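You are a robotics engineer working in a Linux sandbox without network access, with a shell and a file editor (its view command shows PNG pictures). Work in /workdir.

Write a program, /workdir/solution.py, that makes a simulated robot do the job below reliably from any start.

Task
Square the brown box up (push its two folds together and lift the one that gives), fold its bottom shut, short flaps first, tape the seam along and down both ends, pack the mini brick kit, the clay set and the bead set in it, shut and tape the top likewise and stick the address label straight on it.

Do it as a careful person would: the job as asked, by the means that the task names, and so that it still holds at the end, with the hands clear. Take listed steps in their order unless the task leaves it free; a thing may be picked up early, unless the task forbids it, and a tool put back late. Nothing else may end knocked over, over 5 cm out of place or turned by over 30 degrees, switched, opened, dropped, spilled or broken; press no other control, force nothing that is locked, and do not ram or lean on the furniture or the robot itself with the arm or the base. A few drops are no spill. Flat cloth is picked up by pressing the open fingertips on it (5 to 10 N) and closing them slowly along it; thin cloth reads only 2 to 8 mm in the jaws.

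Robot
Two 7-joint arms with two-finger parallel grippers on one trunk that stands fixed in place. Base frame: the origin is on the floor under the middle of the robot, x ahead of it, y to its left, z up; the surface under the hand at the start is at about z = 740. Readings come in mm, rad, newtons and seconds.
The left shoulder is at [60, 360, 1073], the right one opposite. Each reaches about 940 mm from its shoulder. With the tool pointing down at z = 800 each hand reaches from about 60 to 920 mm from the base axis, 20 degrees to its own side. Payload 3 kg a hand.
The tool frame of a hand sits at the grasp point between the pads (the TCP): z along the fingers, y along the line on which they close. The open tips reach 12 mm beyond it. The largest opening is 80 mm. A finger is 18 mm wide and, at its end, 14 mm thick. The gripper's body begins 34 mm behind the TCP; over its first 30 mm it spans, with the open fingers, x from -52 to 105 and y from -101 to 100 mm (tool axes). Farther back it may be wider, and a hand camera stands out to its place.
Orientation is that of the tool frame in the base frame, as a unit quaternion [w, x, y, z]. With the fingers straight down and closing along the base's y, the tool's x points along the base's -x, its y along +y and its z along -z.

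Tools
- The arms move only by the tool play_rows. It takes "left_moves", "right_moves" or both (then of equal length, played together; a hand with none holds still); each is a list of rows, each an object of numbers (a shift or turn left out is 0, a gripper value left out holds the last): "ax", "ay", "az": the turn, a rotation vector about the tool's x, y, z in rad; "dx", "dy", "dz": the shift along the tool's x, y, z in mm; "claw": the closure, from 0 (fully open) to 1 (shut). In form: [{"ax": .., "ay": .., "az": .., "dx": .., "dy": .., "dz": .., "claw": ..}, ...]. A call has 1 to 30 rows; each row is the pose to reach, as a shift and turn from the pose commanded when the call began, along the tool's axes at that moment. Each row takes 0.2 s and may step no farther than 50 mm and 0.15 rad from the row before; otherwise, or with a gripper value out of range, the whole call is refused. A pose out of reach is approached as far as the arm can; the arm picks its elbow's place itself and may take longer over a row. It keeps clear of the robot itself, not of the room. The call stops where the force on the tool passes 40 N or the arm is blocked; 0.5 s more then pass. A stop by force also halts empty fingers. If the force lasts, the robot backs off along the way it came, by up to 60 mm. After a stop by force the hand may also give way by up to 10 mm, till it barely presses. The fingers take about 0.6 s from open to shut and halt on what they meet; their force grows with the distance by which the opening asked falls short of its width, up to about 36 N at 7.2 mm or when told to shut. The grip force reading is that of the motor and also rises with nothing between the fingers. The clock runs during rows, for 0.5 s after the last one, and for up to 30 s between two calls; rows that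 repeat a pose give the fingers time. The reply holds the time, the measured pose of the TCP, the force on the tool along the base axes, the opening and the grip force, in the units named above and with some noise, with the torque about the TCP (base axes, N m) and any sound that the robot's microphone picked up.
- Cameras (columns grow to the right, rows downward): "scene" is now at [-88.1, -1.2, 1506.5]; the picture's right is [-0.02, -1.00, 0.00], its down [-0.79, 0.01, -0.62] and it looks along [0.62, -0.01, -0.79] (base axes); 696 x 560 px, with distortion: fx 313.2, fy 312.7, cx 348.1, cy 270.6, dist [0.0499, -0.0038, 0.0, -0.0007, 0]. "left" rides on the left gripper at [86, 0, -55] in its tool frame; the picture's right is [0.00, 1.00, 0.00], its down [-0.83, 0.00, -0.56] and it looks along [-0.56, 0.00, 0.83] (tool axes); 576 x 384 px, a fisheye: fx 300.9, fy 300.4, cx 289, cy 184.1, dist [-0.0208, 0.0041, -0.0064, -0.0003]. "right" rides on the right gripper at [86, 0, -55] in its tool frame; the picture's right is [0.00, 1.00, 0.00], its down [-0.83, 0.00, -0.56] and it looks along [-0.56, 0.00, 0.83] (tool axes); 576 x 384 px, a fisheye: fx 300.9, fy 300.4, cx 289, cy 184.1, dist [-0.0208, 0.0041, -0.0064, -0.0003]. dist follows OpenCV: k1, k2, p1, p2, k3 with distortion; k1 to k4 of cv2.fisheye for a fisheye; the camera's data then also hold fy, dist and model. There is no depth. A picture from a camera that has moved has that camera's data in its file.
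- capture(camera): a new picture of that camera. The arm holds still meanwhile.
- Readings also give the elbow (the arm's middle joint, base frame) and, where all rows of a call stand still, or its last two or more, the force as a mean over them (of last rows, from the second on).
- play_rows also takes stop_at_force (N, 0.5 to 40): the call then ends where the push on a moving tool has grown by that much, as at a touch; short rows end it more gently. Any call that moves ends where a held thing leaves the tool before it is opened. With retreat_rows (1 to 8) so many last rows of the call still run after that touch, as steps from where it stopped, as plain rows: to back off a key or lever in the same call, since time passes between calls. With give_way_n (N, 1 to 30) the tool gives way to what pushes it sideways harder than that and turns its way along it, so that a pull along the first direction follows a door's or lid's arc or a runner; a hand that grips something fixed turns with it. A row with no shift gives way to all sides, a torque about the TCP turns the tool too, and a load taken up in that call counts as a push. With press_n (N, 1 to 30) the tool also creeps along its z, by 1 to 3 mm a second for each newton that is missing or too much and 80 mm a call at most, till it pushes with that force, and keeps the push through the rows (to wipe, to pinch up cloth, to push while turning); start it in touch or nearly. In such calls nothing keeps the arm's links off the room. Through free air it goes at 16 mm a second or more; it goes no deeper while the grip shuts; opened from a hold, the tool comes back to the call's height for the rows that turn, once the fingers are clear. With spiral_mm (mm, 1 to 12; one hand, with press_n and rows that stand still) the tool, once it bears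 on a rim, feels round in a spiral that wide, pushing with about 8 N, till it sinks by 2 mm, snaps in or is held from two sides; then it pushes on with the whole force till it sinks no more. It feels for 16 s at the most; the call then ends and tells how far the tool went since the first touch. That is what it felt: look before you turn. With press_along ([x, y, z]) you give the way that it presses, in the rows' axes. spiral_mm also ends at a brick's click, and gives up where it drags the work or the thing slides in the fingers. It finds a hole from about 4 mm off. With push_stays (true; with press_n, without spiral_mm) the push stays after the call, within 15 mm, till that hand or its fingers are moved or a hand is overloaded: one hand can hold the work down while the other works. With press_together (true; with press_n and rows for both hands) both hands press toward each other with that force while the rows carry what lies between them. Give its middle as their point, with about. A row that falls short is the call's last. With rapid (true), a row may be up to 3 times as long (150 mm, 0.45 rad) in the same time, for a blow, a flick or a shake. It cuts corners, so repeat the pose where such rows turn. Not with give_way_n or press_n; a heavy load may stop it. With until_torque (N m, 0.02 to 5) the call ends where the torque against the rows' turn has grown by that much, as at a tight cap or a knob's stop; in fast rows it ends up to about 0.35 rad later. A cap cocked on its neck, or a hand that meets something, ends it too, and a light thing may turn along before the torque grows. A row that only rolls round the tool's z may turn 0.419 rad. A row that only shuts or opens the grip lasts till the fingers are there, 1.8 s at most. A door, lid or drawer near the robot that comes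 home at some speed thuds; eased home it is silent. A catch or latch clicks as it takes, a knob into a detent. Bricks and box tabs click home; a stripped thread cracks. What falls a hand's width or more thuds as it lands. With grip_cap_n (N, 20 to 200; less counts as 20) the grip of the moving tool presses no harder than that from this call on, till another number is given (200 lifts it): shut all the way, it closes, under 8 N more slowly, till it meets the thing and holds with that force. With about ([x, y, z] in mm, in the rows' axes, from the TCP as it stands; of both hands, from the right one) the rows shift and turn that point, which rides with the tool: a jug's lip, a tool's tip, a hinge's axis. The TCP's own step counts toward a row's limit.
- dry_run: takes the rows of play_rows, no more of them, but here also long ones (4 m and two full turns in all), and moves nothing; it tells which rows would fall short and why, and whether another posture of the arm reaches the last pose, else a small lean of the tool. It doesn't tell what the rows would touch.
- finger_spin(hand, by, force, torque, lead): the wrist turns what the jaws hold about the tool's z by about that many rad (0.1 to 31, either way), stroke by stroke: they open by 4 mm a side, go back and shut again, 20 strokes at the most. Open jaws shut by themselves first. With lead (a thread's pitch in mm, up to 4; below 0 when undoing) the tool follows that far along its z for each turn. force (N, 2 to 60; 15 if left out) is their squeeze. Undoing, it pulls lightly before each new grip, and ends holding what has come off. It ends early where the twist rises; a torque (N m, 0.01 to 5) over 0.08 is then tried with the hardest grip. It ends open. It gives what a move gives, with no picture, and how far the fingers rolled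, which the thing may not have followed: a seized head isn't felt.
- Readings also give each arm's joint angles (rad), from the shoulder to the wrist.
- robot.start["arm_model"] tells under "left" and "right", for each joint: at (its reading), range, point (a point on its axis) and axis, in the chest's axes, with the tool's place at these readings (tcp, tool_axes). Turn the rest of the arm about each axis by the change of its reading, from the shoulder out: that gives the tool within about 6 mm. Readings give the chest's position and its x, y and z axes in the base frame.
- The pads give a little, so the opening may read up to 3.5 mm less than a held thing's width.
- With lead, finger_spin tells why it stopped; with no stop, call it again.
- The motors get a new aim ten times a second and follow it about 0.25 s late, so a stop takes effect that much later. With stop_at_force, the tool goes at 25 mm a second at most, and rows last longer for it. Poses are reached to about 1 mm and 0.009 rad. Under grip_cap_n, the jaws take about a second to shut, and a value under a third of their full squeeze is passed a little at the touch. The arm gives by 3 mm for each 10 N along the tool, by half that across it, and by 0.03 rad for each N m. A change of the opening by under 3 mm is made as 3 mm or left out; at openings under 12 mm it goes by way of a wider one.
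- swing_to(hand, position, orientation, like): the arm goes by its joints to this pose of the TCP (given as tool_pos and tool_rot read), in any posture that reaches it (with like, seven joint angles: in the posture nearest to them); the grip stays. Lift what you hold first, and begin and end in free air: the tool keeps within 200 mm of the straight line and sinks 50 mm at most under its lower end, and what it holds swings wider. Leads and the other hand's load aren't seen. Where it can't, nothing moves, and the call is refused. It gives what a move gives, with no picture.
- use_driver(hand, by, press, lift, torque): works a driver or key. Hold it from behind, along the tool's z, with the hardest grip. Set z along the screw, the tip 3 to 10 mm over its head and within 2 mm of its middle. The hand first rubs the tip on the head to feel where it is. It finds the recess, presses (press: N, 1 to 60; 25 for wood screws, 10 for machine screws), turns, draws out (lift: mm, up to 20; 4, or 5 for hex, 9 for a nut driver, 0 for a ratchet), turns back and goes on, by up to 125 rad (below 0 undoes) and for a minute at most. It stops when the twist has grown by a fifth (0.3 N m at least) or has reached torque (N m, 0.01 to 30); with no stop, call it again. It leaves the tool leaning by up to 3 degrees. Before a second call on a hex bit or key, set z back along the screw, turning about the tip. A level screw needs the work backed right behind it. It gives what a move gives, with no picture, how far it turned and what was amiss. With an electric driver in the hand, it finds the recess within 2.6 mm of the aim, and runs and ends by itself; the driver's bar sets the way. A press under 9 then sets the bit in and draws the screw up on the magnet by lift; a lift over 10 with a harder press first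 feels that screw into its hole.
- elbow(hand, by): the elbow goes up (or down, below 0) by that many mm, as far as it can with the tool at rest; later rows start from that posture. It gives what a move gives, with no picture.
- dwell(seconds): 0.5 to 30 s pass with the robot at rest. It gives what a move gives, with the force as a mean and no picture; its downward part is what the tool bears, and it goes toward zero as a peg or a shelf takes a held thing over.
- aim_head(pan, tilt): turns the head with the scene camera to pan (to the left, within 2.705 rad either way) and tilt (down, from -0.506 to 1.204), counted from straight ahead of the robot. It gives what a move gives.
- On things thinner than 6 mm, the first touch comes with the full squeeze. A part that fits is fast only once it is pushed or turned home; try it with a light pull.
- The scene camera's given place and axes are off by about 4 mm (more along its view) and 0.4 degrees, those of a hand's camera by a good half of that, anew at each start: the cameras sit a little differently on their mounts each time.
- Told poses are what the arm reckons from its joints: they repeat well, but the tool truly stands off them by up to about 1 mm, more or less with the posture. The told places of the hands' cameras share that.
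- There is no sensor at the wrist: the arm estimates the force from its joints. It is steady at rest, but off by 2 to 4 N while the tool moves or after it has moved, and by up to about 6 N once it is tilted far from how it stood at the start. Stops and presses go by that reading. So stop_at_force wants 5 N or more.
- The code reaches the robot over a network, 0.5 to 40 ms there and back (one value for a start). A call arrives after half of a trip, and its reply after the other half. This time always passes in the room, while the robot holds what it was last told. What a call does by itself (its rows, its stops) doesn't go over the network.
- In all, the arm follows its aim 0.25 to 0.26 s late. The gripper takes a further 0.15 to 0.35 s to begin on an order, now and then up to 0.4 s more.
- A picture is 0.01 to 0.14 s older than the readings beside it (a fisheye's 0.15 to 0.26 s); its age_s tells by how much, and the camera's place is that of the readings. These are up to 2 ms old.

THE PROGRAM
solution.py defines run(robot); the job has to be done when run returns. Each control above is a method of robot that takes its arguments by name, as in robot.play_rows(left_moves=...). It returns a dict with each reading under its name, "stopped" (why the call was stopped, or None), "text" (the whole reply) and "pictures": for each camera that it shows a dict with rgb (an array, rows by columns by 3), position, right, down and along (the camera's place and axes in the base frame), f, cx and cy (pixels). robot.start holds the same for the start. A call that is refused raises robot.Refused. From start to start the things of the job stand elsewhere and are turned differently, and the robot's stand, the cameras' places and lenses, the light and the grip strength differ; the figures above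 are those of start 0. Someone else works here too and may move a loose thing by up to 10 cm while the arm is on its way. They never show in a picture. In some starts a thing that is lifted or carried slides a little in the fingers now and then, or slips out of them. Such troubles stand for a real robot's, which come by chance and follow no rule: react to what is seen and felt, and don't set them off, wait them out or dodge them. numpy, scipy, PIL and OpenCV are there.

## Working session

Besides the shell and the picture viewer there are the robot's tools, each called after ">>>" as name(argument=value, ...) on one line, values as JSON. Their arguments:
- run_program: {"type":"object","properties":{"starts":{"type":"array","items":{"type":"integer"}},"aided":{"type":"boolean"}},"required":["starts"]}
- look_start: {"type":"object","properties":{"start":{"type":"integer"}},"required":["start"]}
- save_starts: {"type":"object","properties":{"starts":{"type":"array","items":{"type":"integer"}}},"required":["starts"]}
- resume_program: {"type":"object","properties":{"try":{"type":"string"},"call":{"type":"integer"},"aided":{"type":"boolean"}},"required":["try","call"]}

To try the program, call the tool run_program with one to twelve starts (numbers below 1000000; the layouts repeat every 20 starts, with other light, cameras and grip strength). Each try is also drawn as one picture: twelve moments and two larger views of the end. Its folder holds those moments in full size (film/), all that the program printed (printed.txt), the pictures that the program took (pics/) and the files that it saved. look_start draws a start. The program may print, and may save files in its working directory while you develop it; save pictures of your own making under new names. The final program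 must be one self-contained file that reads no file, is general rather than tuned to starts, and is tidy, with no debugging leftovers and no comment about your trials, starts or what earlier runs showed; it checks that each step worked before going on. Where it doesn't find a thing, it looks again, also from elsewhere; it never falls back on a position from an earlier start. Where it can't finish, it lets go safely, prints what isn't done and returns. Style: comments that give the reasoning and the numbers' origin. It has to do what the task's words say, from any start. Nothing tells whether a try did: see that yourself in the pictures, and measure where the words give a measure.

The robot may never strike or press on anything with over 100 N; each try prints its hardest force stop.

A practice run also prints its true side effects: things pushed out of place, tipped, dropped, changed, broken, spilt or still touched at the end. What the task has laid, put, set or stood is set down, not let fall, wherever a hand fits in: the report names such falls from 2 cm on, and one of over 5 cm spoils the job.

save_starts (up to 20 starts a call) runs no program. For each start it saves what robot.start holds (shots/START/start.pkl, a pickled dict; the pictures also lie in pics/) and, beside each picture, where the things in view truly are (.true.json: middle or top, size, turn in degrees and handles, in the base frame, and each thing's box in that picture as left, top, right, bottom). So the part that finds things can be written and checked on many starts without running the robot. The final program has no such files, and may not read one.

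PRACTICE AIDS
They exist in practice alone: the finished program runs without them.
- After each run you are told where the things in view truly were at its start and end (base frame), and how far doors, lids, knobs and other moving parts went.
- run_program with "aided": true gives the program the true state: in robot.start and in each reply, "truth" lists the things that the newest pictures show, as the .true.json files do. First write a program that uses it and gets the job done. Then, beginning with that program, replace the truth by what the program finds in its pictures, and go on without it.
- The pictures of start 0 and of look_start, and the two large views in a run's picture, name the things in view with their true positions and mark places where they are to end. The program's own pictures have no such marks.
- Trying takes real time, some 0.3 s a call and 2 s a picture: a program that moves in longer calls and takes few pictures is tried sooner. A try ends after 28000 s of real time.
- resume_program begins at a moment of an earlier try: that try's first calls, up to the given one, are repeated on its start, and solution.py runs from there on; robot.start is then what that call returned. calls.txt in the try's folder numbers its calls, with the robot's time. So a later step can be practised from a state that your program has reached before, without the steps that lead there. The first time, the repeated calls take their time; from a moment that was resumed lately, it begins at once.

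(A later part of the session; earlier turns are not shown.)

```bash
cd /workdir; cat src/3_vision.py src/4_things.py
```

```text
# ---------------------------------------------------------------------------------- seeing
# Hue, saturation and brightness ranges after dividing the picture by the table's grey.  The
# saturation bounds lie half-way between a thing's own and the table's, which puts outlines right.
COLOURS = {
    "brown": ((20, 44), (0.26, 0.60), (0.2, 9)),
    "green": ((85, 160), (0.17, 9), (0.2, 9)),
    "blue": ((185, 225), (0.15, 9), (0.25, 9)),
    "purple": ((250, 325), (0.15, 9), (0.25, 9)),
    "red": ((-16, 14), (0.45, 9), (0.3, 9)),
    "black": ((-20, 340), (0, 0.4), (0, 0.8)),
    "white": ((-20, 340), (0, 0.22), (1.24, 9)),
}
GLOSSY = ("green", "blue", "purple", "red")


class View:
    """A picture redrawn as a pinhole camera's, so that straight edges are straight."""

    FOCAL, WIDTH, HEIGHT = 300.0, 840, 560

    def __init__(self, pic, balls, cast=None, shift=0.0):
        self.eye = np.array(pic["position"], float) + shift
        self.axes = np.array([pic["right"], pic["down"], pic["along"]], float)
        self.error = 2.0 if pic["model"] == "fisheye" else 7.0  # mm on the table, from the cameras' mounts
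        x, y = np.meshgrid((np.arange(self.WIDTH) - self.WIDTH / 2) / self.FOCAL,
                           (np.arange(self.HEIGHT) - self.HEIGHT / 2) / self.FOCAL)
        column, row = self.distort(pic, x, y)
        rgb = cv2.remap(cv2.GaussianBlur(pic["rgb"].astype(np.float32), (0, 0), 0.6), column, row,
                        cv2.INTER_LINEAR)
        rows, columns = pic["rgb"].shape[:2]
        self.valid = (column > 1) & (column < columns - 2) & (row > 1) & (row < rows - 2)
        rays = (np.dstack([x, y, np.ones_like(x)]) @ self.axes).astype(np.float32)
        rays /= np.linalg.norm(rays, axis=2, keepdims=True)
        for centre, radius in balls:  # what the robot hides tells nothing
            distance = norm(centre - self.eye)
            if distance > radius:
                toward = unit(centre - self.eye).astype(np.float32)
                self.valid &= rays @ toward < math.sqrt(1 - (radius / distance) ** 2)
        ground = self.eye + rays * ((TABLE - self.eye[2]) / np.minimum(rays[..., 2:], -1e-3))
        self.near = (np.abs(ground[..., 0] - 900) < 740) & (np.abs(ground[..., 1] + 240) < 720)
        middle = self.valid & (np.abs(ground[..., 0] - 530) < 230) & (np.abs(ground[..., 1] + 150) < 400)
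        self.grey = self.table_grey(rgb[middle][::7] + 1, cast)
        self.hsv = cv2.cvtColor((rgb / self.grey).astype(np.float32), cv2.COLOR_RGB2HSV)
        self.hsv[..., 0] -= 360 * (self.hsv[..., 0] > 340)

    @staticmethod
    def distort(pic, x, y):
        k, r = pic["dist"], np.hypot(x, y) + 1e-9
        if pic["model"] == "fisheye":
            t = np.arctan(r)
            scale = t * np.polyval([k[3], k[2], k[1], k[0], 1], t * t) / r
            x, y = x * scale, y * scale
        else:
            scale = np.polyval([k[4], k[1], k[0], 1], r * r)
            x, y = (x * scale + 2 * k[2] * x * y + k[3] * (r * r + 2 * x * x),
                    y * scale + 2 * k[3] * x * y + k[2] * (r * r + 2 * y * y))
        return (pic["f"] * x + pic["cx"]).astype(np.float32), (pic["fy"] * y + pic["cy"]).astype(np.float32)

    @staticmethod
    def table_grey(samples, cast):
        """The table's colour: the median of the nearly grey samples.  A known cast is kept."""
        tint = np.log(samples / (1.0 if cast is None else cast))
        grey = samples[np.ptp(tint, axis=1) < (0.33 if cast is None else 0.15)]
        if len(grey) < 300:
            return vec(125, 120, 110) if cast is None else cast
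        level = np.median(grey, 0)
        return level if cast is None else cast * level.sum() / cast.sum()

    def depth(self, points):
        return np.maximum((points - self.eye) @ self.axes[2], 15)

    def pixels(self, points):
        across = (points - self.eye) @ self.axes[:2].T
        return across / self.depth(points)[..., None] * self.FOCAL + (self.WIDTH / 2, self.HEIGHT / 2)

    def at_height(self, pixels, z):
        rays = np.c_[(pixels - (self.WIDTH / 2, self.HEIGHT / 2)) / self.FOCAL, np.ones(len(pixels))] @ self.axes
        return self.eye + rays * (z - self.eye[2]) / np.minimum(rays[:, 2:], -1e-3)

    def mask(self, colour):
        low, high = np.array(COLOURS[colour], float).T
        hsv = self.hsv.copy()
        if colour in GLOSSY:  # glare adds white, which thins the colour as much as it brightens it
            hsv[..., 1] *= np.maximum(hsv[..., 2], 1)
        return cv2.inRange(hsv, low, high) // 255 * self.valid.astype(np.uint8)

    def silhouette(self, parts):
        image = np.zeros(self.valid.shape, np.uint8)
        for part in parts:
            hull = cv2.convexHull(np.round(self.pixels(part) * 16).astype(np.int32))
            cv2.fillConvexPoly(image, hull, 1, shift=4)
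        return image

    def blobs(self, mask, bridge):
        """The outlines of the patches of a mask that lie over the work table, the largest first."""
        mask = cv2.morphologyEx(mask * self.near, cv2.MORPH_OPEN, np.ones((2, 2), np.uint8), anchor=(0, 0))
        mask = cv2.morphologyEx(mask, cv2.MORPH_CLOSE, np.ones((bridge, bridge), np.uint8))
        found = cv2.findContours(mask, cv2.RETR_EXTERNAL, cv2.CHAIN_APPROX_SIMPLE)[0]
        return sorted((c for c in found if cv2.contourArea(c) > 25), key=cv2.contourArea, reverse=True)


def sample(image, pixels):
    pixels = pixels.astype(np.float32)
    return cv2.remap(image.astype(np.float32), pixels[..., 0], pixels[..., 1], cv2.INTER_LINEAR)


def cover(views, masks, parts):
    """The share of what the views see of the parts that lies on the masks."""
    shown = [view.silhouette(parts) * view.valid for view in views]
    return sum((area * mask).sum() for area, mask in zip(shown, masks)) / (sum(area.sum() for area in shown) + 1)


def outline(view, parts):
    """Points on the outline of a set of convex parts.

    Gives their weights on the corners, their outward normals, and the share of its edge that each stands for.
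    """
    weights, normals, shares, first = [], [], [], 0
    count = sum(len(part) for part in parts)
    for part in parts:
        pixels, depth = view.pixels(part), view.depth(part)
        hull = cv2.convexHull(pixels.astype(np.float32), returnPoints=False)[:, 0]
        for a, b in zip(hull, np.roll(hull, -1)):
            edge = pixels[b] - pixels[a]
            n = min(60, round(norm(edge) / 4))
            if n and min(depth[a], depth[b]) > 15:
                share = (np.arange(n) + 0.5) / n
                w = np.zeros((n, count))
                w[:, first + a], w[:, first + b] = 1 - share, share
                weights.append(w)
                normals += [unit((edge[1], -edge[0]))] * n
                shares += [min(norm(part[b] - part[a]) / 60, 1) / max(n, 6)] * n
        first += len(part)
    if not weights:
        return np.zeros((0, count)), np.zeros((0, 2)), np.zeros(0)
    weights, normals = np.vstack(weights), np.array(normals)
    beyond = (view.pixels(weights @ np.vstack(parts)) + 2.5 * normals)[None]
    free = (sample(view.silhouette(parts), beyond)[0] < 0.1) & (sample(view.valid, beyond)[0] > 0.9)
    return weights[free], normals[free], np.array(shares)[free]


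def fit(views, masks, shape, guess, spread, reaches=(24, 16, 10, 6, 4, 4)):
    """Moves the parameters of shape(x) (convex parts) till its outline lies on the masks' edges.

    Across each point of the outline the mask is summed over a short line, which tells how far off the
    edge is.  `spread` is how far each parameter may plausibly be from the guess.  Gives the
    parameters, the share of the visible outline that lies on an edge, and their uncertainty.
    """
    guess, spread = np.array(guess, float), np.array(spread, float)
    x = guess.copy()
    for reach in reaches:
        parts = shape(x)
        corners = np.vstack(parts)
        nudged = [np.vstack(shape(x + 0.1 * step)) for step in np.eye(len(x))]
        gram, pull = np.diag(spread ** -2), (guess - x) / spread ** 2
        seen = agreed = 0
        for view, mask in zip(views, masks):
            weights, normals, shares = outline(view, parts)
            if not len(weights):
                continue
            points = weights @ corners
            pixels, zoom = view.pixels(points), view.FOCAL / view.depth(points)
            step = np.maximum(zoom, 1)  # the lines go by pixels, or by mm where these are longer
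            line = pixels[:, None] + (normals * step[:, None])[:, None] * np.arange(-reach, reach + 1)[:, None]
            profile, clear = sample(mask, line), sample(view.valid, line).min(1) > 0.9
            offset = profile.sum(1) - reach - 0.5
            edge = clear & (profile[:, 0] > 0.5) & (profile[:, -1] < 0.5)
            slope = np.column_stack([((view.pixels(weights @ c) - pixels) * normals).sum(1) for c in nudged]) * 10
            # The points of an edge err together, so a whole edge counts as three measurements.
            trust = 3 * shares * edge / (1 + (view.error * zoom) ** 2) / (1 + (offset / (0.4 * reach)) ** 2)
            gram += slope.T @ (slope * trust[:, None])
            pull += slope.T @ (offset * step * trust)
            seen += shares @ clear
            agreed += shares @ (edge & (np.abs(offset) < 3))
        x += np.linalg.solve(gram, pull)
    return x, agreed / (seen + 0.5), np.sqrt(np.diag(np.linalg.inv(gram)))
# ---------------------------------------------------------------------------------- the things
SETS = {"brick kit": ("green", 170, 56, 40), "clay set": ("blue", 150, 52, 40), "bead set": ("purple", 130, 40, 34)}
LABEL_LENGTH, LABEL_WIDTH, FEEDER_HEIGHT = 114, 76, 75

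# The tape gun lies on its side, x from the handle to the roller.
GUN_RED = [brick((-153, -25), (-26, -9), (14, 46)), drum(34, 7.5, 36, (54, 55))]
GUN_BODY = [brick((-153, -20), (-28, -6), (0, 47)), drum(34, 7.5, 55, (0, 58)), brick((60, 154), (-63, -15), (0, 56))]
GUN_GRIP = vec(-33, -17, 29)  # on the handle, so far forward that one finger touches the roll
GUN_ROLLER, ROLLER_RADIUS = vec(141.5, -50.5, 29), 12

# The box: half its outer length, width and height, the board, and the flaps' length.
HALF_LONG, HALF_WIDE, HALF_HIGH, BOARD, FLAP = 123.5, 88.5, 52.75, 3.5, 86
SHORT_HINGE, LONG_HINGE = 47, 51  # heights of the flaps' creases over the box's middle
FLAT_LONG, FLAT_WIDE = 205, 137   # half the outline of the box as it comes
FLAT_ANGLE = 2.2                  # and the angle between its walls then
FLAT = brick((-FLAT_LONG, FLAT_LONG), (-FLAT_WIDE, FLAT_WIDE), (0, 2 * BOARD))
FLAT[:4, 2] += 170 * sind(FLAT_ANGLE)  # its right fold stands off the table


class Thing:
    """Something that lies on the table: `shape` is what shows in its colour, `body` what is in the way."""

    def __init__(self, name, colour, shape, body=None, place=None):
        self.name, self.colour, self.shape, self.body, self.place = name, colour, shape, body or shape, place

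    def mask(self, view):
        return view.mask(self.colour)

    def masks(self, views, place):
        """Its colour in each view.  Print leaves holes in that, so a one-piece thing's patch is filled out."""
        masks = []
        for view in views:
            mask = self.mask(view)
            if len(self.shape) == 1:
                expected = view.silhouette(placed(self.shape, place))
                size = 2 * round(math.sqrt(expected.sum()) / 8) + 3
                count, patches = cv2.connectedComponents(mask * cv2.dilate(expected, np.ones((size, size))))
                inside = np.bincount(patches[expected > 0], minlength=count)
                whole = np.bincount(patches.ravel(), minlength=count)
                own = ((inside > 0.4 * whole) & (whole > 0.01 * expected.sum()) & (np.arange(count) > 0))[patches]
                mask = np.zeros_like(mask)
                if own.any():
                    cv2.fillConvexPoly(mask, cv2.convexHull(cv2.findNonZero(own.astype(np.uint8))), 1)
            masks.append(mask)
        return masks

    def guesses(self, views):
        """Places where a patch of its colour has about its size."""
        part = self.shape[0]
        size, middle = np.ptp(part, axis=0), part.mean(0)
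        for view in views:
            for blob in view.blobs(self.mask(view), 5)[:5]:
                ground = view.at_height(blob[:, 0].astype(float), TABLE + middle[2])
                centre, sides, angle = cv2.minAreaRect(ground[:, :2].astype(np.float32))
                along = angle + 90 * (sides[1] > sides[0])
                if 0.55 * size[0] < max(sides) < size[0] + size[2] + 45 and min(sides) < size[1] + size[2] + 45:
                    for yaw in (along, along + 180)[:len(self.shape)]:
                        yield (*(centre - (turn(Z, yaw) @ middle)[:2]), yaw)

    def find(self, views):
        """Looks where it was last seen, and else everywhere.  Tells whether it was found."""
        best, tried = (0.45, None), []
        for guess in itertools.chain([] if self.place is None else [self.place], self.guesses(views)):
            if any(norm(np.subtract(guess, other)) < 12 for other in tried):
                continue
            tried.append(guess)
            place = guess
            for reaches in ((24, 14, 10, 6), (6, 4, 4)):
                masks = self.masks(views, place)
                place, match, doubt = fit(views, masks, lambda x: placed(self.shape, x), place, (25, 25, 20), reaches)
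            if match > best[0] and doubt.max() < 9 and all(cover(views, masks, [part]) > 0.5
                                                           for part in placed(self.shape, place)):
                best = (match, place)
            if best[0] > 0.8:
                break
        if best[1] is not None:
            self.place = best[1]
        return best[1] is not None


class FlatBox(Thing):
    """The box as it comes; x points to its left fold."""

    def __init__(self):
        super().__init__("brown box", "brown", [FLAT])

    def mask(self, view):
        """Without the slits between its flaps, and without the tape roll, which is nearly as brown but narrow."""
        mask = cv2.morphologyEx(view.mask("brown"), cv2.MORPH_CLOSE, np.ones((5, 5), np.uint8))
        return cv2.morphologyEx(mask, cv2.MORPH_OPEN, cv2.getStructuringElement(cv2.MORPH_ELLIPSE, (13, 13)))


def set_of(name):
    colour, length, width, height = SETS[name]
    return Thing(name, colour, [brick((-length / 2, length / 2), (-width / 2, width / 2), (0, height))])


class Label(Thing):
    """The address label on its feeder; x points from the feeder's back to the label's free end."""

    def __init__(self):
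        sheet = brick((-LABEL_LENGTH / 2, LABEL_LENGTH / 2), (-LABEL_WIDTH / 2, LABEL_WIDTH / 2),
                      (FEEDER_HEIGHT - 0.2, FEEDER_HEIGHT))
        super().__init__("address label", "white", [sheet],
                         [brick((-86, 34), (-60, 60), (0, FEEDER_HEIGHT)), brick((34, 57), (-38, 38), (0, FEEDER_HEIGHT))])

    def guesses(self, views):
        """Only white that lies on black is the label; its free end faces the robot."""
        for x, y, yaw in super().guesses(views):
            place = (x, y, 180 + wrap(yaw, 180))
            frame = [brick((-80, 25), (-55, 55), (FEEDER_HEIGHT,))]
            for view in views:
                rim = view.silhouette(placed(frame, place)) * view.valid * (1 - view.silhouette(placed(self.shape, place)))
                if (rim * view.mask("black")).sum() > 0.45 * rim.sum() > 0:
                    yield place
                    break

    def gone(self, views):
        """Whether the feeder is bare."""
        return cover(views, [self.mask(view) for view in views], placed(self.shape, self.place)) < 0.4


class Leaflet(Thing):
    """An A3 board that leans back by 27 degrees; its place is the middle of its foot."""

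    def __init__(self):
        board = np.array([(up * sind(27) + t, y, up * cosd(27)) for up in (0, 297) for y in (-210, 210) for t in (0, 2)])
        steps = [brick((z * math.tan(math.radians(27)), 195), (-210, 210), (0, z + 15)) for z in range(0, 260, 15)]
        super().__init__("leaflet", "white", [board], steps)

    def guesses(self, views):
        for view in views:
            for blob in view.blobs(view.mask("white"), 7)[:4]:
                ground = view.at_height(blob[:, 0].astype(float), TABLE)
                foot = ground[ground[:, 0] < ground[:, 0].min() + 110]
                if 620 < foot[:, 0].min() and 250 < np.ptp(foot[:, 1]) < 520:
                    yield foot[:, 0].min() + 20, (foot[:, 1].min() + foot[:, 1].max()) / 2, 0.0


def table_edge(view):
    """The table's near edge, where the picture turns from dark to light: a point on it and its inward normal."""
    light = (view.hsv[..., 2] > 0.68) * 2.0 - 1
    along = np.arange(-450, 451, 10.0)[:, None]
    best = (-np.inf, None, None)
    for yaw, x in itertools.product(range(-25, 26), range(150, 450, 4)):
        inward, point = heading(yaw), vec(x, -150, TABLE)
        line = point + along * np.cross(Z, inward)
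        sides = view.pixels(np.stack([line + inward * d for d in (5, 20, 45, -5, -12, -20)])).astype(int)
        rows, columns = sides[..., 1].clip(0, view.HEIGHT - 1), sides[..., 0].clip(0, view.WIDTH - 1)
        level = light[rows, columns] * view.valid[rows, columns].all(0)
        contrast = level[:3].sum() - level[3:].sum()
        if contrast > best[0]:
            best = (contrast, point, inward)
    return best[1:]


class Box:
    """The squared box.  `u` is its long axis (to the left), `v` the level one across it (away from the robot).

    `tilt` is its turn about u: 0 upright, 90 lying with the top flaps away from the robot, 180 on its
    top flaps.  `flaps` holds how far each flap is folded in: bottom then top, of each the short ones
    (+u, -u) and the long ones (+v, -v when upright).
    """

    def __init__(self, place, tilt, flaps=(0,) * 8, skew=0.0):
        self.place, self.tilt, self.flaps, self.skew = np.array(place, float), tilt, np.array(flaps, float), skew
        self.u = heading(place[2])
        self.v = np.cross(self.u, Z)
        height = {0: HALF_HIGH, 90: HALF_WIDE, 180: LONG_HINGE + FLAP - 1}[tilt]
        self.centre = vec(place[0], place[1], TABLE + height)
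        self.top = self.centre + Z * HALF_HIGH
        self.axes = turn(self.u, tilt) @ np.column_stack([self.v, self.u, Z])
        self.upper = slice(0, 4) if tilt == 180 else slice(4, 8)  # the flaps that point up

    @property
    def splayed(self):
        return bool(self.flaps[self.upper][2:].mean() < -45)

    def with_flaps(self, short, long):
        """The same box with its upper flaps at these angles."""
        flaps = self.flaps.copy()
        flaps[self.upper] = short, short, long, long
        return Box(self.place, self.tilt, flaps, self.skew)

    def moved(self, place, tilt=None):
        return Box(place, self.tilt if tilt is None else tilt, self.flaps, self.skew)

    def parts(self):
        """The walls as one block, and the flaps."""
        parts = [brick((-HALF_WIDE, HALF_WIDE), (-HALF_LONG, HALF_LONG), (-50.5, 50.5))]
        sides = ((Y, HALF_LONG, SHORT_HINGE, 82), (-Y, HALF_LONG, SHORT_HINGE, 82),
                 (X, HALF_WIDE, LONG_HINGE, 120), (-X, HALF_WIDE, LONG_HINGE, 120))
        for angle, (up, (out, reach, hinge, half)) in zip(self.flaps, itertools.product((-Z, Z), sides)):
            along = up * cosd(angle) - out * sind(angle)
            side = np.cross(out, up)
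            board = brick((0, FLAP), (-half, half), (-BOARD / 2, BOARD / 2))
            parts.append(out * (reach - BOARD / 2) + up * hinge + board @ [along, side, np.cross(along, side)])
        shear = np.eye(3) + np.outer(Y, X) * math.tan(math.radians(self.skew))
        return [self.centre + part @ (self.axes @ shear).T for part in parts]

    def obstacle(self):
        return Thing("brown box", "brown", [part - Z * TABLE for part in self.moved((0, 0, 0)).parts()], place=self.place)

    def holds(self, thing, views):
        """Whether a good part of a set's top shows through the upright box's mouth, and next to none outside it."""
        mouth = self.top + brick((-HALF_WIDE, HALF_WIDE), (-HALF_LONG, HALF_LONG), (0,)) @ self.axes.T
        inside = outside = 0
        for view in views:
            area = view.mask(thing.colour) * (view.depth(self.centre) / view.FOCAL) ** 2
            near = view.silhouette([self.top + (mouth - self.top) * 1.5])
            inside += (area * view.silhouette([mouth])).sum()
            outside += (area * near * (1 - view.silhouette([mouth]))).sum()
        return inside > 0.2 * np.ptp(thing.shape[0], axis=0)[:2].prod() and outside < 0.1 * inside

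    def refit(self, views, spread=8.0, loose=4.0):
        """The box as the views show it, and how well it matches.  `loose` is the doubt in the flaps' angles."""
        def box(x):
            return Box(x[:3], self.tilt, x[4:], x[3])

        masks = [cv2.morphologyEx(view.mask("brown"), cv2.MORPH_CLOSE, np.ones((3, 3), np.uint8)) for view in views]
        x, match, doubt = fit(views, masks, lambda x: box(x).parts(), np.r_[self.place, self.skew, self.flaps],
                              np.r_[spread, spread, spread / 2, 2.0, np.broadcast_to(loose, 8)])
        return box(x), match * (doubt[:3].max() < 3)


class Obstacles:
    """Upright blocks that stand on the table, and the table itself."""

    def __init__(self, things):
        rows = [(*thing.place, *part.min(0), *part.max(0), part.shape[0] > 8) for thing in things for part in thing.body]
        rows = np.array(rows, float).reshape(-1, 10)
        self.origin, self.cos, self.sin = rows[:, :2], np.cos(np.radians(rows[:, 2])), np.sin(np.radians(rows[:, 2]))
        self.middle, self.half = (rows[:, 3:6] + rows[:, 6:9]) / 2, (rows[:, 6:9] - rows[:, 3:6]) / 2
        self.rounding = rows[:, 9] * self.half[:, 0]  # a drum is a block rounded by its radius

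    def room(self, points):
        """The least distance from the points to any block; below 0 inside one."""
        dx, dy = (points[:, None, k] - self.origin[:, k] for k in (0, 1))
        x = np.abs(dx * self.cos + dy * self.sin - self.middle[:, 0]) - self.half[:, 0] + self.rounding
        y = np.abs(dy * self.cos - dx * self.sin - self.middle[:, 1]) - self.half[:, 1] + self.rounding
        side = np.hypot(np.maximum(x, 0), np.maximum(y, 0)) + np.minimum(np.maximum(x, y), 0) - self.rounding
        over = points[:, None, 2] - TABLE - self.middle[:, 2] - self.half[:, 2]
        return float(np.min(np.hypot(np.maximum(side, 0), np.maximum(over, 0)) + np.minimum(np.maximum(side, over), 0),
                            initial=500))


def swept(poses, points):
    """Where the points of a hand come along a path."""
    return np.vstack([p + points @ R.T for p, R in subdivide({"hand": poses}, 25, 0.2)["hand"]])


def edge_points(parts, spacing=30):
    """Points along the edges of blocks with eight corners."""
    pairs = [(a, a | bit) for a in range(8) for bit in (1, 2, 4) if not a & bit]
    return np.vstack([np.linspace(part[a], part[b], 2 + int(norm(part[b] - part[a]) / spacing))
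                      for part in parts for a, b in pairs])
```

```bash
cd /workdir; cat dev/lg.sh; ls dev; ls runs | tail -15; W=190 dev/lg.sh 056_start54 13 15 | sed 's/box\[.*//' | head -80
```

```text
#!/bin/bash
# lg.sh run fromstep [tostep]
awk -v a="== $2 " -v b="== ${3:-999} " 'index($0,a)==1{p=1} index($0,b)==1{p=0} p' /workdir/runs/$1/log.txt | grep -v -E "capture|^  File|^    |Traceback|cpu" | sed 's/STOP.*/STOP/; s/  */ /g; s/\[ /[/g' | cut -c1-${W:-170}
all.sh
base0.py
build.py
c2.py
c3.py
cal.py
col.py
core.py
crop.py
dbg.py
e1.py
e10.py
e11.py
e2.py
e3.py
e4.py
e5.py
e6.py
e7.py
e8.py
e9.py
ed.py
harness.py
kin.py
kin2.py
l1.py
l2.py
lay.py
layouts.pkl
lg.sh
lib.py
log.txt
maps.py
mk.sh
mock.py
mont.py
n1.py
n2.py
n3.py
n4.py
ortho.py
p1.py
r1.py
r2.py
r3.py
r4.py
rec.py
replay.py
show.sh
slides.py
study.py
study2.py
study3.py
survey.py
t1.py
t2.py
t3.py
t4.py
t5.py
t6.py
t7.py
t8.py
t9.py
tools.py
v1.py
v2.py
v3.py
v4.py
v5.py
v6.py
x1.py
x2.py
x3.py
x4.py
x5.py
x6.py
x7.py
055_start49
055_start57
055_start59
056_start25
056_start35
056_start40
056_start42
056_start46
056_start50
056_start51
056_start52
056_start54
056_start56
056_start58
056_start79
== 13 lay_down (call 235, 289s)
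 #236 291s rise L[388 -154 1130] F[1 -2 2] w80.0 R[569 -465 1131] F[1 0 -3] w63.9 
 #237 293s enter R[418 -369 1131] F[0 0 -3] w30.1 
 #238 297s swing swing_to L[504 -9 1130] F[2 1 1] w80.0 ql[-2.1 -0.8 2.1 1.4 1.4 2.5 -1.1] 
 #239 298s enter L[504 -10 1130] F[1 1 1] w30.7 R[418 -369 1131] F[1 0 -3] w30.1 
 #240 dry left_moves right_moves ok
 #241 299s approach L[537 -23 1002] F[1 1 2] w30.7 R[417 -368 1003] F[1 0 -3] w30.1 
 refit [441.9 -183.6 71. ] -> [440.9 -180.3 71.2] skew 1.1 flaps [90. 90. 88. 90. -1. 2. 5. 3.] match 0.81 true [441.5 -180. 876. -108. 90. ]
 #245 301s carry L[525 -57 892] F[0 1 1] w30.7 R[430 -334 893] F[2 1 -4] w30.1 
 #246 302s feel L[523 -61 892] F[1 2 1] w30.7 R[431 -330 893] F[2 0 -3] w30.1 
 #247 303s feel L[523 -63 892] F[1 2 2] w30.7 R[432 -328 893] F[2 0 -3] w30.1 
 #248 304s feel L[523 -64 892] F[1 2 1] w30.7 R[432 -327 893] F[2 0 -4] w30.1 
 #249 304s feel L[523 -65 892] F[2 4 2] w30.7 R[433 -326 893] F[0 -3 -4] w30.1 
 #250 305s feel L[522 -64 892] F[2 6 2] w30.7 R[433 -326 893] F[-1 -5 -4] w30.1 
 #251 306s feel L[523 -64 892] F[3 10 2] w30.7 R[434 -326 893] F[-2 -9 -3] w30.1 
 #252 308s carry L[524 -64 1010] F[3 10 1] w30.7 R[434 -326 1012] F[-1 -7 -4] w30.4 
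 #253 312s carry L[464 -21 877] F[1 9 3] w30.7 R[464 -298 879] F[1 -7 -3] w30.1 
 #254 313s feel L[465 -21 872] F[1 7 3] w30.7 R[465 -298 873] F[1 -7 -2] w30.1 
 #255 314s feel L[465 -21 870] F[0 6 3] w30.7 T[0.4 0.2 0.2] R[464 -298 870] F[1 -7 -3] w30.1 
 #256 314s feel L[465 -22 869] F[0 7 6] w30.7 T[0.4 0.3 0.1] R[465 -298 869] F[1 -7 -2] w30.1 
 #257 315s feel L[464 -21 868] F[1 6 6] w30.7 T[0.3 0.3 0.1] R[465 -298 868] F[2 -7 -1] w30.1 T[0.3 -0.4 0.1] 
 #258 316s feel L[464 -21 866] F[1 7 6] w30.4 T[0.3 0.4 0.1] R[465 -298 866] F[0 -6 0] w30.4 T[0.3 -0.3 0.1] 
 #259 316s feel L[465 -21 864] F[2 7 6] w30.4 T[0.3 0.4 0.1] R[465 -298 865] F[3 -6 0] w30.1 T[0.3 -0.3 0.1] 
 #260 318s land L[464 -10 863] F[1 -2 1] w30.7 R[464 -310 864] F[1 1 -3] w30.1 
 #261 319s land L[464 23 976] F[1 -1 1] w30.7 R[464 -344 977] F[1 1 -4] w30.1 
 #262 321s rise L[464 23 1131] F[0 -1 2] w30.7 R[464 -343 1131] F[1 2 -4] w30.1 
 #263 325s enter L[535 80 1130] F[0 0 0] w79.7 R[536 -400 1131] F[1 -1 0] w79.7 
 #264 dry left_moves right_moves ok
 refit [480. -160. 90.] -> [483.9 -162.7 91.1] skew 2.2 flaps [90. 90. 89. 90. 0. 3. 0. 3.] match 0.90 true [481. -159. 828.5 -89. 0. ]
== 14 stand_up (call 267, 325s)
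<run_path>.Trouble: there is no place on the table where the arms can do the next step

 #268 336s clear_hands L[535 81 1161] F[1 1 0] w79.7 
 #269 336s grip L[535 81 1161] F[1 1 0] w79.7 
 #270 338s clear_hands R[537 -400 1162] F[1 -1 -1] w79.7 
 #271 339s grip R[537 -400 1162] F[1 -1 -1] w79.7 
 #272 340s enter L[491 121 1130] F[1 1 0] w79.7 R[501 -440 1131] F[0 -2 -1] w79.7 
 #273 dry left_moves right_moves ok
 find tape gun: [592.1 -439.4 20.9] (0.2s) err [0.1 -0.4 0.9]
 #277 342s enter L[539 77 1131] F[0 2 0] w79.7 R[539 -404 1131] F[0 -2 0] w79.7 
 #278 dry left_moves right_moves ok
 refit [483.9 -162.7 91.1] -> [483.7 -162.7 91. ] skew 2.3 flaps [86. 85. 89. 89. 1. 3. -3. 3.] match 0.90 true [481. -159. 828.5 -89. 0. ]
 #282 344s enter L[491 121 1130] F[1 0 1] w79.7 R[501 -440 1131] F[0 -2 -1] w79.7 
 #283 dry left_moves right_moves ok
 find brick kit: [416.5 355.7 18.9] (0.0s) err [-1.5 -0.3 -0.1]
 find clay set: [454.9 194.7 22.7] (0.0s) err [0.9 -0.3 0.7]
 find bead set: [730.8 137.4 174.4] (0.1s) err [1.8 0.4 -1.6]
== 14 stand_up (call 286, 344s)
<run_path>.Trouble: there is no place on the table where the arms can do the next step

 #287 356s clear_hands L[491 120 1161] F[1 1 0] w79.7 
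 #288 357s grip L[491 121 1161] F[2 0 0] w79.7 
 #289 359s clear_hands R[501 -440 1162] F[1 -1 0] w79.7 
 #290 360s grip R[501 -440 1162] F[1 -1 0] w79.7 
 #291 360s enter L[490 121 1130] F[1 1 1] w79.7 R[500 -439 1131] F[0 0 -1] w79.7 
 #292 dry left_moves right_moves ok
 find tape gun: NO (0.2s)
 #296 362s enter L[401 190 1160] F[2 0 0] w79.7 R[411 -370 1161] F[1 -1 -1] w79.7 
 #297 dry left_moves right_moves ok
 find tape gun: NO (0.2s)
 #301 364s enter L[547 67 1160] F[1 1 0] w79.7 
 #302 366s swing swing_to R[590 -510 1160] F[0 -1 -1] w79.7 qr[-1.3 0.7 1.5 1.5 -0.6 1.9 0.2] 
 #303 367s enter L[548 67 1160] F[1 0 0] w79.7 R[590 -510 1160] F[0 -1 -1] w79.7 
 #304 dry left_moves right_moves ok
 find tape gun: [593.4 -439.6 21.9] (0.0s) err [1.4 -0.6 1.9]
 #308 368s enter L[539 77 1131] F[1 1 1] w79.7 R[538 -403 1130] F[0 -1 0] w79.7 
 #309 dry left_moves right_moves ok
 refit [483.7 -162.7 91. ] -> [484.1 -161. 91. ] skew 2.1 flaps [86. 85. 89. 90. 2. 3. -0. 2.] match 0.91 true [481. -159. 828.5 -89. 0. ]
 #313 371s enter L[492 120 1130] F[1 1 0] w79.7 R[501 -440 1130] F[-1 -1 -1] w79.7 
 #314 dry left_moves right_moves ok
 find brick kit: [416.5 355.8 18.7] (0.0s) err [-1.5 -0.2 -0.3]
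 find clay set: [454.9 194.8 22.8] (0.0s) err [0.9 -0.2 0.8]
 find bead set: [730.8 137.5 173.9] (0.1s) err [1.8 0.5 -2.1]
== 14 stand_up (call 317, 371s)
<run_path>.Trouble: there is no place on the table where the arms can do the next step

 #318 383s clear_hands L[492 119 1161] F[1 2 -1] w79.7 
 #319 384s grip L[492 119 1161] F[1 2 -1] w79.7 
 #320 386s clear_hands R[501 -440 1159] F[0 0 -1] w79.7 
 #321 387s grip R[501 -440 1159] F[0 0 -1] w79.7 
```

```bash
cd /workdir; cat dev/harness.py; cat dev/build.py; cat /tmp/g.py; cat dev/dbg.py; cat dev/t5.py
```

```text
# ================================================================================== DEV HARNESS
import pickle, base64, time, traceback, sys, builtins
np.set_printoptions(suppress=True, precision=1, linewidth=220)
LOG = open('log.txt', 'w')
def log(*a):
    LOG.write(' '.join(str(x) for x in a).replace('np.float64', '') + '\n'); LOG.flush()
class Proxy:
    def __init__(s, robot, n, T):
        s.r = robot; s.n = n; s.T = T; s.Refused = robot.Refused; s.start = dict(robot.start); s.note(s.start); s.clock = s.start.get('clock', 0); s.last = s.start
    def note(s, r):
        for t in r.get('truth') or []: s.T[t['name']] = t
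    def __getattr__(s, name):
        f = getattr(s.r, name)
        def g(**k):
            fr = sys._getframe(1); where = []
            while fr:
                if fr.f_code.co_name not in ('call', 'g', '<lambda>', 'run', '<module>', 'move', 'go') and fr.f_locals.get('self').__class__.__name__ in ('Job', 'Rig'): where.append(fr.f_code.co_name)
                fr = fr.f_back
            try: r = f(**k)
            except s.r.Refused as e:
                log('   REFUSED', name, e); raise
            s.n += 1
            for t in r.get('truth') or []:
                old = s.T.get(t['name'])
                if old and t['name'] in ('red tape gun', 'mini brick kit', 'clay set', 'bead set', 'label feeder', 'brown box'):
                    d = norm(np.subtract(t['centre'], old['centre'])); rr = r if 'left_tool_pos' in r else s.last
                    near = min(norm(np.subtract(rr[h + '_tool_pos'], old['centre'])) for h in HANDS)
                    if d > 15 and max(rr[h + '_finger_force'] for h in HANDS) < 4 and (t['name'] != 'brown box' or max(norm(rr[h + '_ft_force']) for h in HANDS) < 6 and where[:1] not in (['carry'], ['open_up'], ['set_creases'])):
                        log(f"   MOVED {t['name']} {old['centre']} -> {t['centre']} yaw {old['yaw']}->{t['yaw']} tilt {t.get('tilt')} hand at {near:.0f}")
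            s.note(r)
            if name == 'play_rows' and 'left_joint angles' in s.last: record('rows', k, {h: (s.last[h + '_joint angles'], r[h + '_joint angles'], s.rig.aim[h]) for h in HANDS}, r['stopped'] or 'out of reach' in r['text'])
            if name == 'dry_run':
                log(f'  #{s.n} dry', *k, r['text'][:330] if 'short' in r['text'] else 'ok'); return r
            if name == 'capture': log(f'  #{s.n} capture', k['camera']); return r
            s.clock = r['clock']; s.last = r
            o = f"  #{s.n} {r['clock']:.0f}s {where[0] if where else ''}{'' if name == 'play_rows' else ' ' + name}"
            for h in HANDS:
                if h + '_moves' in k or k.get('hand') == h or norm(r[h + '_ft_force']) > 6:
                    o += f" {h[0].upper()}{np.round(r[h + '_tool_pos']).astype(int)} F{np.round(r[h + '_ft_force']).astype(int)} w{r[h + '_grip_width']:.1f}"
                    if norm(r[h + '_wrist_torque']) > .45: o += f" T{np.array(r[h + '_wrist_torque'])}"
            for t in r.get('truth') or []:
                for h in HANDS:
                    if t['name'] in ('red tape gun', 'mini brick kit', 'clay set', 'bead set', 'address label') and r[h + '_finger_force'] > 4:
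                        w, x, y, z = r[h + '_tool_rot']; d = (np.array(t['centre']) - r[h + '_tool_pos']) @ Rotation.from_quat([x, y, z, w]).as_matrix()
                        if norm(d) < 90: o += f" {t['name'][-3:]}@{np.round(d).astype(int)} y{t['yaw']:.0f} t{t.get('tilt', 0):.0f} g{r[h + '_finger_force']:.0f}"
            (cl, rl), (cr, rr) = (s.arms[h].balls(np.array([r[h + '_joint angles']])) for h in HANDS); d = cdist(cl[0], cr[0]) - rl[:, None] - rr
            bad = r['stopped'] or 'out of reach' in r['text']
            if d.min() < 40 or bad: o += f" gap{d.min():.0f}{tuple(int(x) for x in np.unravel_index(d.argmin(), d.shape))}"
            if bad or name == 'swing_to': o += ''.join(f" q{h[0]}{np.array(r[h + '_joint angles'])}" for h in HANDS if bad or h == k['hand'])
            if r['stopped']: o += ' STOP ' + str(r['stopped'])
            for line in r['text'].splitlines():
                if line.startswith('heard') or 'out of reach' in line: o += ' | ' + line[:420]
            log(o + ' ' + s.brief())
            return r
        return g
    def brief(s):
        if 'brown box left wall' not in s.T: return ''
        T = s.T; o = f"box{np.round(T['brown box']['centre']).astype(int)} y{T['brown box']['yaw']:.0f} w{T['brown box left wall']['now']:.0f} "
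        for end in ('bottom', 'top'):
            o += end[0] + ','.join(f"{T[k]['now']:.0f}" if k in T else '?' for k in (f'brown box {w} {end} flap' for w in ('left', 'right', 'back', 'front'))) + ' '
        o = o.replace('  ', ' ')
        if o == getattr(s, 'said', None): return ''
        s.said = o; return o
    def box_place(s):
        T = s.T
        if not all(f'brown box {w} wall' in T for w in ('back',)): return None
        a, b = np.array(T['brown box']['centre']), np.array(T['brown box back wall']['centre'])
        return np.r_[(a + b) / 2, T['brown box']['yaw'], T['brown box']['tilt']]
TRUE_NAMES = {'brown box': 'brown box', 'brick kit': 'mini brick kit', 'tape gun': 'red tape gun', 'leaflet': 'box leaflet'}
def true_place(k, g):
    c = vec(*g['centre'][:2], g['yaw'])
    if k == 'brown box': c[:2] += 85 * heading(c[2])[:2]; c[2] += 180
    if k == 'box leaflet': c[2] += 90; c[:2] -= 92 * heading(c[2])[:2]
    if k == 'address label': c[2] += 270
    return c
RECORD = open('record.pkl', 'wb')
def record(*a): pickle.dump(a, RECORD); RECORD.flush()
def instrument(P):
    v0 = View.__init__
    def init(self, pic, balls, cast=None, shift=0.0):
        v0(self, pic, balls, cast, shift); self.n = P.n; record('view', P.n, {k: v for k, v in pic.items() if k != 'rgb'}, balls, cast, shift)
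    View.__init__ = init
    f0 = Thing.find
    def find(self, views):
        record('find', self.name, self.place, [v.n for v in views], dict(P.T))
        t = time.process_time(); ok = f0(self, views); k = TRUE_NAMES.get(self.name, self.name); o = f'  find {self.name}: {self.place if ok else "NO"} ({time.process_time() - t:.1f}s)'
        if ok and k in P.T:
            e = self.place - true_place(k, P.T[k]); e[2] = wrap(e[2], 180); o += f' err {e}'
        log(o); return ok
    Thing.find = find
    r0 = Box.refit
    def refit(self, views, *a, **k):
        record('refit', freeze(self), [v.n for v in views], a, k, dict(P.T))
        box, match = r0(self, views, *a, **k)
        log(f'  refit {self.place} -> {box.place} skew {box.skew:.1f} flaps {box.flaps.round()} match {match:.2f} true {P.box_place()}'); return box, match
    Box.refit = refit
def run(robot):
    state = pickle.loads(base64.b64decode(RESUME)) if RESUME else None
    P = Proxy(robot, state['n'] if state else 0, state['T'] if state else {})
    if state:
        P.start.update({k: v for k, v in state['last'].items() if k not in P.start}); P.start['arm_model'] = state['arm_model']
    job = Job(P); P.rig = job.rig; P.arms = job.rig.arms; instrument(P)
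    if state:
        job.__dict__.update(thaw(state['job'])); job.rig.aim, job.rig.casts, job.rig.first = state['aim'], state['casts'], state['first']; job.rig.shifts = state.get('shifts', {})
    first = state['k'] if state else 0; marks = {}; stages0 = job.stages; skip = [first]
    class Halt(BaseException): pass
    def mark(k):
        marks.setdefault(k, pickle.dumps(dict(k=k, n=P.n, T=P.T, job=freeze({a: b for a, b in job.__dict__.items() if a not in ('rig', 'stages', 'clear_hands')}), aim=job.rig.aim, casts=job.rig.casts, shifts=job.rig.shifts, first=job.rig.first,
                                     arm_model=P.start['arm_model'], last={a: b for a, b in P.last.items() if a not in ('pictures', 'truth')})))
        pickle.dump(marks, open('marks.pkl', 'wb'))
    def wrapped(k, step):
        def f():
            if k < skip[0]: return
            skip[0] = 0; t = time.process_time(); mark(k)
            if k >= STOP: raise Halt
            log(f'== {k} {step.__name__} (call {P.n}, {P.clock:.0f}s)')
            try: step()
            except Exception as e:
                log(traceback.format_exc()); builtins.print(f'[{k} {step.__name__} call {P.n}]', end=' ')
                if not RETRY: builtins.print(repr(e)); raise Halt
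                raise
            log(f'   cpu {time.process_time() - t:.1f}')
        return f
    count = itertools.count()
    job.stages = lambda: [(what, [wrapped(next(count), step) for step in steps]) for what, steps in stages0()]
    try: job.work(); mark(next(count))
    except Halt: pass
    except Exception: log(traceback.format_exc()); builtins.print(traceback.format_exc()[-400:])
    if 'after' in globals(): after(job, P)
    log(f'== end (call {P.n}, {P.clock:.0f}s)')
def freeze(o):
    if isinstance(o, dict): return {k: freeze(v) for k, v in o.items()}
    if isinstance(o, list): return [freeze(v) for v in o]
    if type(o).__name__ in ('Thing', 'Label', 'Leaflet', 'Box', 'FlatBox'): return {'__class__': type(o).__name__, **o.__dict__}
    return o
def thaw(o):
    if isinstance(o, list): return [thaw(v) for v in o]
    if isinstance(o, dict) and '__class__' in o:
        if o['__class__'] == 'Box': return Box(o['place'], o['tilt'], o['flaps'], o['skew'])
        n = o['name']
        t = FlatBox() if n == 'brown box' else Label() if o['__class__'] == 'Label' else Leaflet() if o['__class__'] == 'Leaflet' else set_of(n) if n in SETS else Thing(n, o['colour'], o['shape'], o['body'])
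        t.place = o['place']; return t
    if isinstance(o, dict): return {k: thaw(v) for k, v in o.items()}
    return o
"""build.py [stop=K] [from=runs/NNN_startN:K] [extra=file] [final]"""
import sys,glob,pickle,base64,os
a=dict((x.split('=')+[''])[:2] for x in sys.argv[1:])
s='\n\n'.join(open(f).read().rstrip('\n')+'\n' for f in sorted(glob.glob('/workdir/src/[1-9]_*.py')))
if 'final' not in a:
    res=None
    if 'from' in a:
        d,k=a['from'].split(':'); d=d if d.startswith('runs') else 'runs/'+d
        m=pickle.load(open(f'/workdir/{d}/marks.pkl','rb'))[int(k)]; m=pickle.dumps({**pickle.loads(m),**({'k':int(a['k'])} if 'k' in a else {})}); res=base64.b64encode(m).decode(); print('resume',d,'call',pickle.loads(m)['n'])
    s+=open('/workdir/dev/harness.py').read()+f"RESUME={res!r}\nSTOP={a.get('stop',99)}\nRETRY={a.get('retry',1)}\n"
    if 'extra' in a: s+=open(a['extra']).read()
compile(s,'solution.py','exec'); open('/workdir/solution.py','w').write(s); os.system('date +%T')
import sys,os
sys.argv=['x','[]']
exec(open('/workdir/dev/dbg.py').read())
def case(n,name,place,gone=()):
    L,th=world(n); M=Mock(n); J=Job(M); rig=J.rig
    real={'brick kit':th['mini brick kit'].place,'clay set':th['clay set'].place,'bead set':th['bead set'].place}
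    for t in J.sets: t.place=np.array(real[t.name],float)
    J.gun.place=th['red tape gun'].place; J.label.place=th['address label'].place; J.leaflet.place=th['box leaflet'].place; J.edge=(vec(L['edge'][0],0,TABLE),X)
    J.box=Box((430,-150,68),0,[90,90,90,90,0,0,-87,-87]); J.sets=[t for t in J.sets if t.name not in gone]
    thing=[t for t in J.sets if t.name==name][0]
    thing.place=np.array(place,float) if len(place)==3 else thing.place+(*place,0)
    others = [other for other in J.sets + J.fixed + [J.box_thing] if other is not thing]
    if Obstacles([o for o in others if o.name!='brown box']+[Thing('b',None,[brick((-124,124),(-89,89),(0,100))],place=J.box.place)]).room(edge_points(placed(thing.shape,thing.place),10))<0: return
    plan=Planner(rig,J.edge,J.gun,others,[thing])
    def lowered(grasp, height):
        return min((into_box(J.box, thing.name, grasp, end, height) for end in (1, -1)), key=lambda pose: round(-pose[1][:, 0] @ grasp_at(thing.place, grasp)[1][:, 0], 1))
    onward=lambda grasp: [lowered(grasp, 190), lowered(grasp, 0)]
    t0=time.time(); s=plan.grasp(thing,thing.place,onward); o=f'{n} {name} {thing.place.round()} score {s[0]:.2f} {s[1]}'
    if s[0]<0 or len(place)==3:
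        g=plan.freer_place(thing,onward); o+=f' goal {None if g is None else (g-thing.place).round()}'
        if g is not None:
            try: h,a,R=plan.fingertips(thing,g); o+=f' {h} {a} z{R[:,2].round(2)}'
            except Trouble: o+=' NO TIPS'
        print(o,f'{time.time()-t0:.0f}s',flush=True)
    return s[0]<0
if __name__=='__main__':
    case(2,'clay set',(478,238,91)); case(2,'clay set',(478,238,91),['brick kit']); case(5,'bead set',(862,-21,0),['brick kit','clay set'])
    rng=np.random.default_rng(int(os.environ.get("S",1))); c=[]
    for n in range(20):
        for k,name in enumerate(SETS):
            a=rng.uniform(0,360); c.append(case(n,name,heading(a)[:2]*rng.uniform(60,100),list(SETS)[:k]))
    print(sum(x==True for x in c),sum(x is not None for x in c))
src=open('/workdir/dev/t5.py').read().rsplit("if __name__",1)[0]
exec(src)
e0=Rig.enter
def enter(s,paths,claw=None,hands=HANDS,staying=()):
    try: return e0(s,paths,claw,hands,staying)
    except Trouble:
        paths=paths[0] if isinstance(paths,list) else paths; above={h for h in hands if h in paths}
        print('enter fail',{h:[p[0].round() for p in v][:6] for h,v in paths.items()},{h:(s.aim[h][0].round(),s.joints(h).round(1)) for h in HANDS})
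        print([round(float(c[0]),2) for c in s.choices(paths,above,staying)[:5]],{h:[round(float(c[0]),2) for c in s.choices({h:paths[h]})[:1]] for h in paths})
        raise
Rig.enter=enter
if os.environ.get('E'):
    c0=Rig.choices
    def choices(s,paths,entering=(),staying=()):
        r=c0(s,paths,entering,staying); st=stack()
        if any(w in ' '.join(st) for w in os.environ['E'].split(',')) and (entering or staying): print('   ',st,list(entering),list(staying),round(r[0][0],2),r[0][1])
        return r
    Rig.choices=choices
    p0=Planner.pick
    def pick(s,o,p,st):
        r=p0(s,o,p,st); print('   pick',stack(),[round(s.ease(x),2) for x in st(r)]); return r
    Planner.pick=pick
for n in eval(sys.argv[1]): mockrun(n)
exec(open('/workdir/dev/t3.py').read().split("if __name__")[0])
import traceback
def mockrun(n):
    L,th=world(n); M=Mock(n); J=Job(M); rig=J.rig
    real={'brown box':L['brown box'],'brick kit':th['mini brick kit'].place,'clay set':th['clay set'].place,'bead set':th['bead set'].place,'tape gun':th['red tape gun'].place,'address label':th['address label'].place,'leaflet':th['box leaflet'].place}
    def find(s,views):
        if s.place is None: s.place=np.array(real[s.name],float)
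        return True
    Box.refit=lambda s,*a,**k:(s,1); Thing.find=find; rig.look=lambda *c:[None]*len(c); J.edge=(vec(L['edge'][0],0,TABLE),X); Box.holds=lambda *a:True; Label.find=find; Label.gone=lambda *a:True; J.check_label=lambda:0
    globals()['table_edge']=lambda v:J.edge
    def feel(poses,push,goal,depths):
        d=depths[len(depths)//3]; rig.go(poses(d)); M.t+=.7*len(depths)//3; return d
    rig.feel=feel; J.hold_down=lambda h,p,f,first=0:rig.go({h:p(0)}) or 0
    def push(f): rig.sounds+='rip snap'; return 7
    J.roller_push=push
    f0=J.fetch_gun
    def fetch_gun():
        nonlocal o
        b=J.box; tube=Thing('b',None,[brick((-HALF_LONG,HALF_LONG),(-HALF_WIDE,HALF_WIDE),(0,b.top[2]-TABLE))]); tube.place=b.place
        gp=(np.vstack([edge_points([GUN_BODY[0],GUN_BODY[2]],15),GUN_BODY[1]])-GUN_GRASP[0])@GUN_GRASP[1]
        way=gun_way(b,J.gun.place); pts=swept(way,np.vstack([gp,hand_points(64)]))
        L=near_flap(b,90); lh=L[0]+hand_points(80)@L[1].T
        o+=f' gun[box {Obstacles([tube]).room(pts):.0f} oth {Obstacles(J.sets+[J.label,J.leaflet]).room(pts):.0f} left {cdist(swept([way[-1],*gun_over(b),gun_run(b)[0]],np.vstack([gp,hand_points(64)])),lh).min():.0f} low {swept(gun_run(b),hand_points(22))[:,2].min()-TABLE:.0f}]'
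        sw=M.swings; f0(); o+='s'*(M.swings-sw)
    J.fetch_gun=fetch_gun
    for nm in ('start_tape','return_gun'):
        def w(f0=getattr(J,nm),nm=nm):
            nonlocal o
            sw=M.swings; f0(); o+=(' '+nm[:3]+'S')*(M.swings-sw)
        w.__name__=nm; setattr(J,nm,w)
    g0=rig.grip
    def grip(h,c,*a):
        g0(h,c,*a)
        if c==1: f=sys._getframe(1); M.w[h]=f.f_locals.get('width',22); rig.reply=M.reply()
    rig.grip=grip
    o=f'{n:2d}'; t0=time.time(); s0=J.slide; a0=J.take
    def slide(g): nonlocal o; o+=f' slide{(g-J.flat.place).round()}'; s0(g)
    def take(t,w):
        nonlocal o; r=a0(t,w); room=Obstacles([x for x in J.sets+J.fixed if x is not t]).room(swept([grasp_at(t.place,r[1])],hand_points(SETS[t.name][2]+14))); o+=f" {t.name[:2]}{r[0][0].upper()}"+(f'(room {room:.0f})' if room<5 else ''); return r
    d0=J.drag
    def drag(t,g,*a): nonlocal o; o+=f' drag{(g-t.place).round()}'; d0(t,g,*a)
    J.slide=slide; J.take=take; J.drag=drag
    for k,(_,st) in enumerate([(w,st) for w,sts in J.stages() for st in sts]):
        M.gap=999; M.room=9; sw=M.swings
        try: st()
        except Trouble as e: o+=f' FAIL {k} {st.__name__}: {e} {[(f.name,f.lineno) for f in traceback.extract_tb(e.__traceback__)][1:]} {M.q}'; break
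        if M.gap<30: o+=f' gap{k}={M.gap:.0f}'+(f' {M.where}\n' if os.environ.get('V') else '')
        if M.room<.06: o+=f' lim{k}={M.room:.2f}'+(f' {M.lim}\n' if os.environ.get('V') else '')
        if st.__name__ in('turn_bottom_up','bring_near','lay_down'): o+=f' {J.box.place.astype(int)}'
    print(o,f'| sim {M.t:.0f}s swings {M.swings} cpu {time.time()-t0:.0f}',flush=True)
if __name__=='__main__':
    for n in eval(sys.argv[1]): mockrun(n)
```

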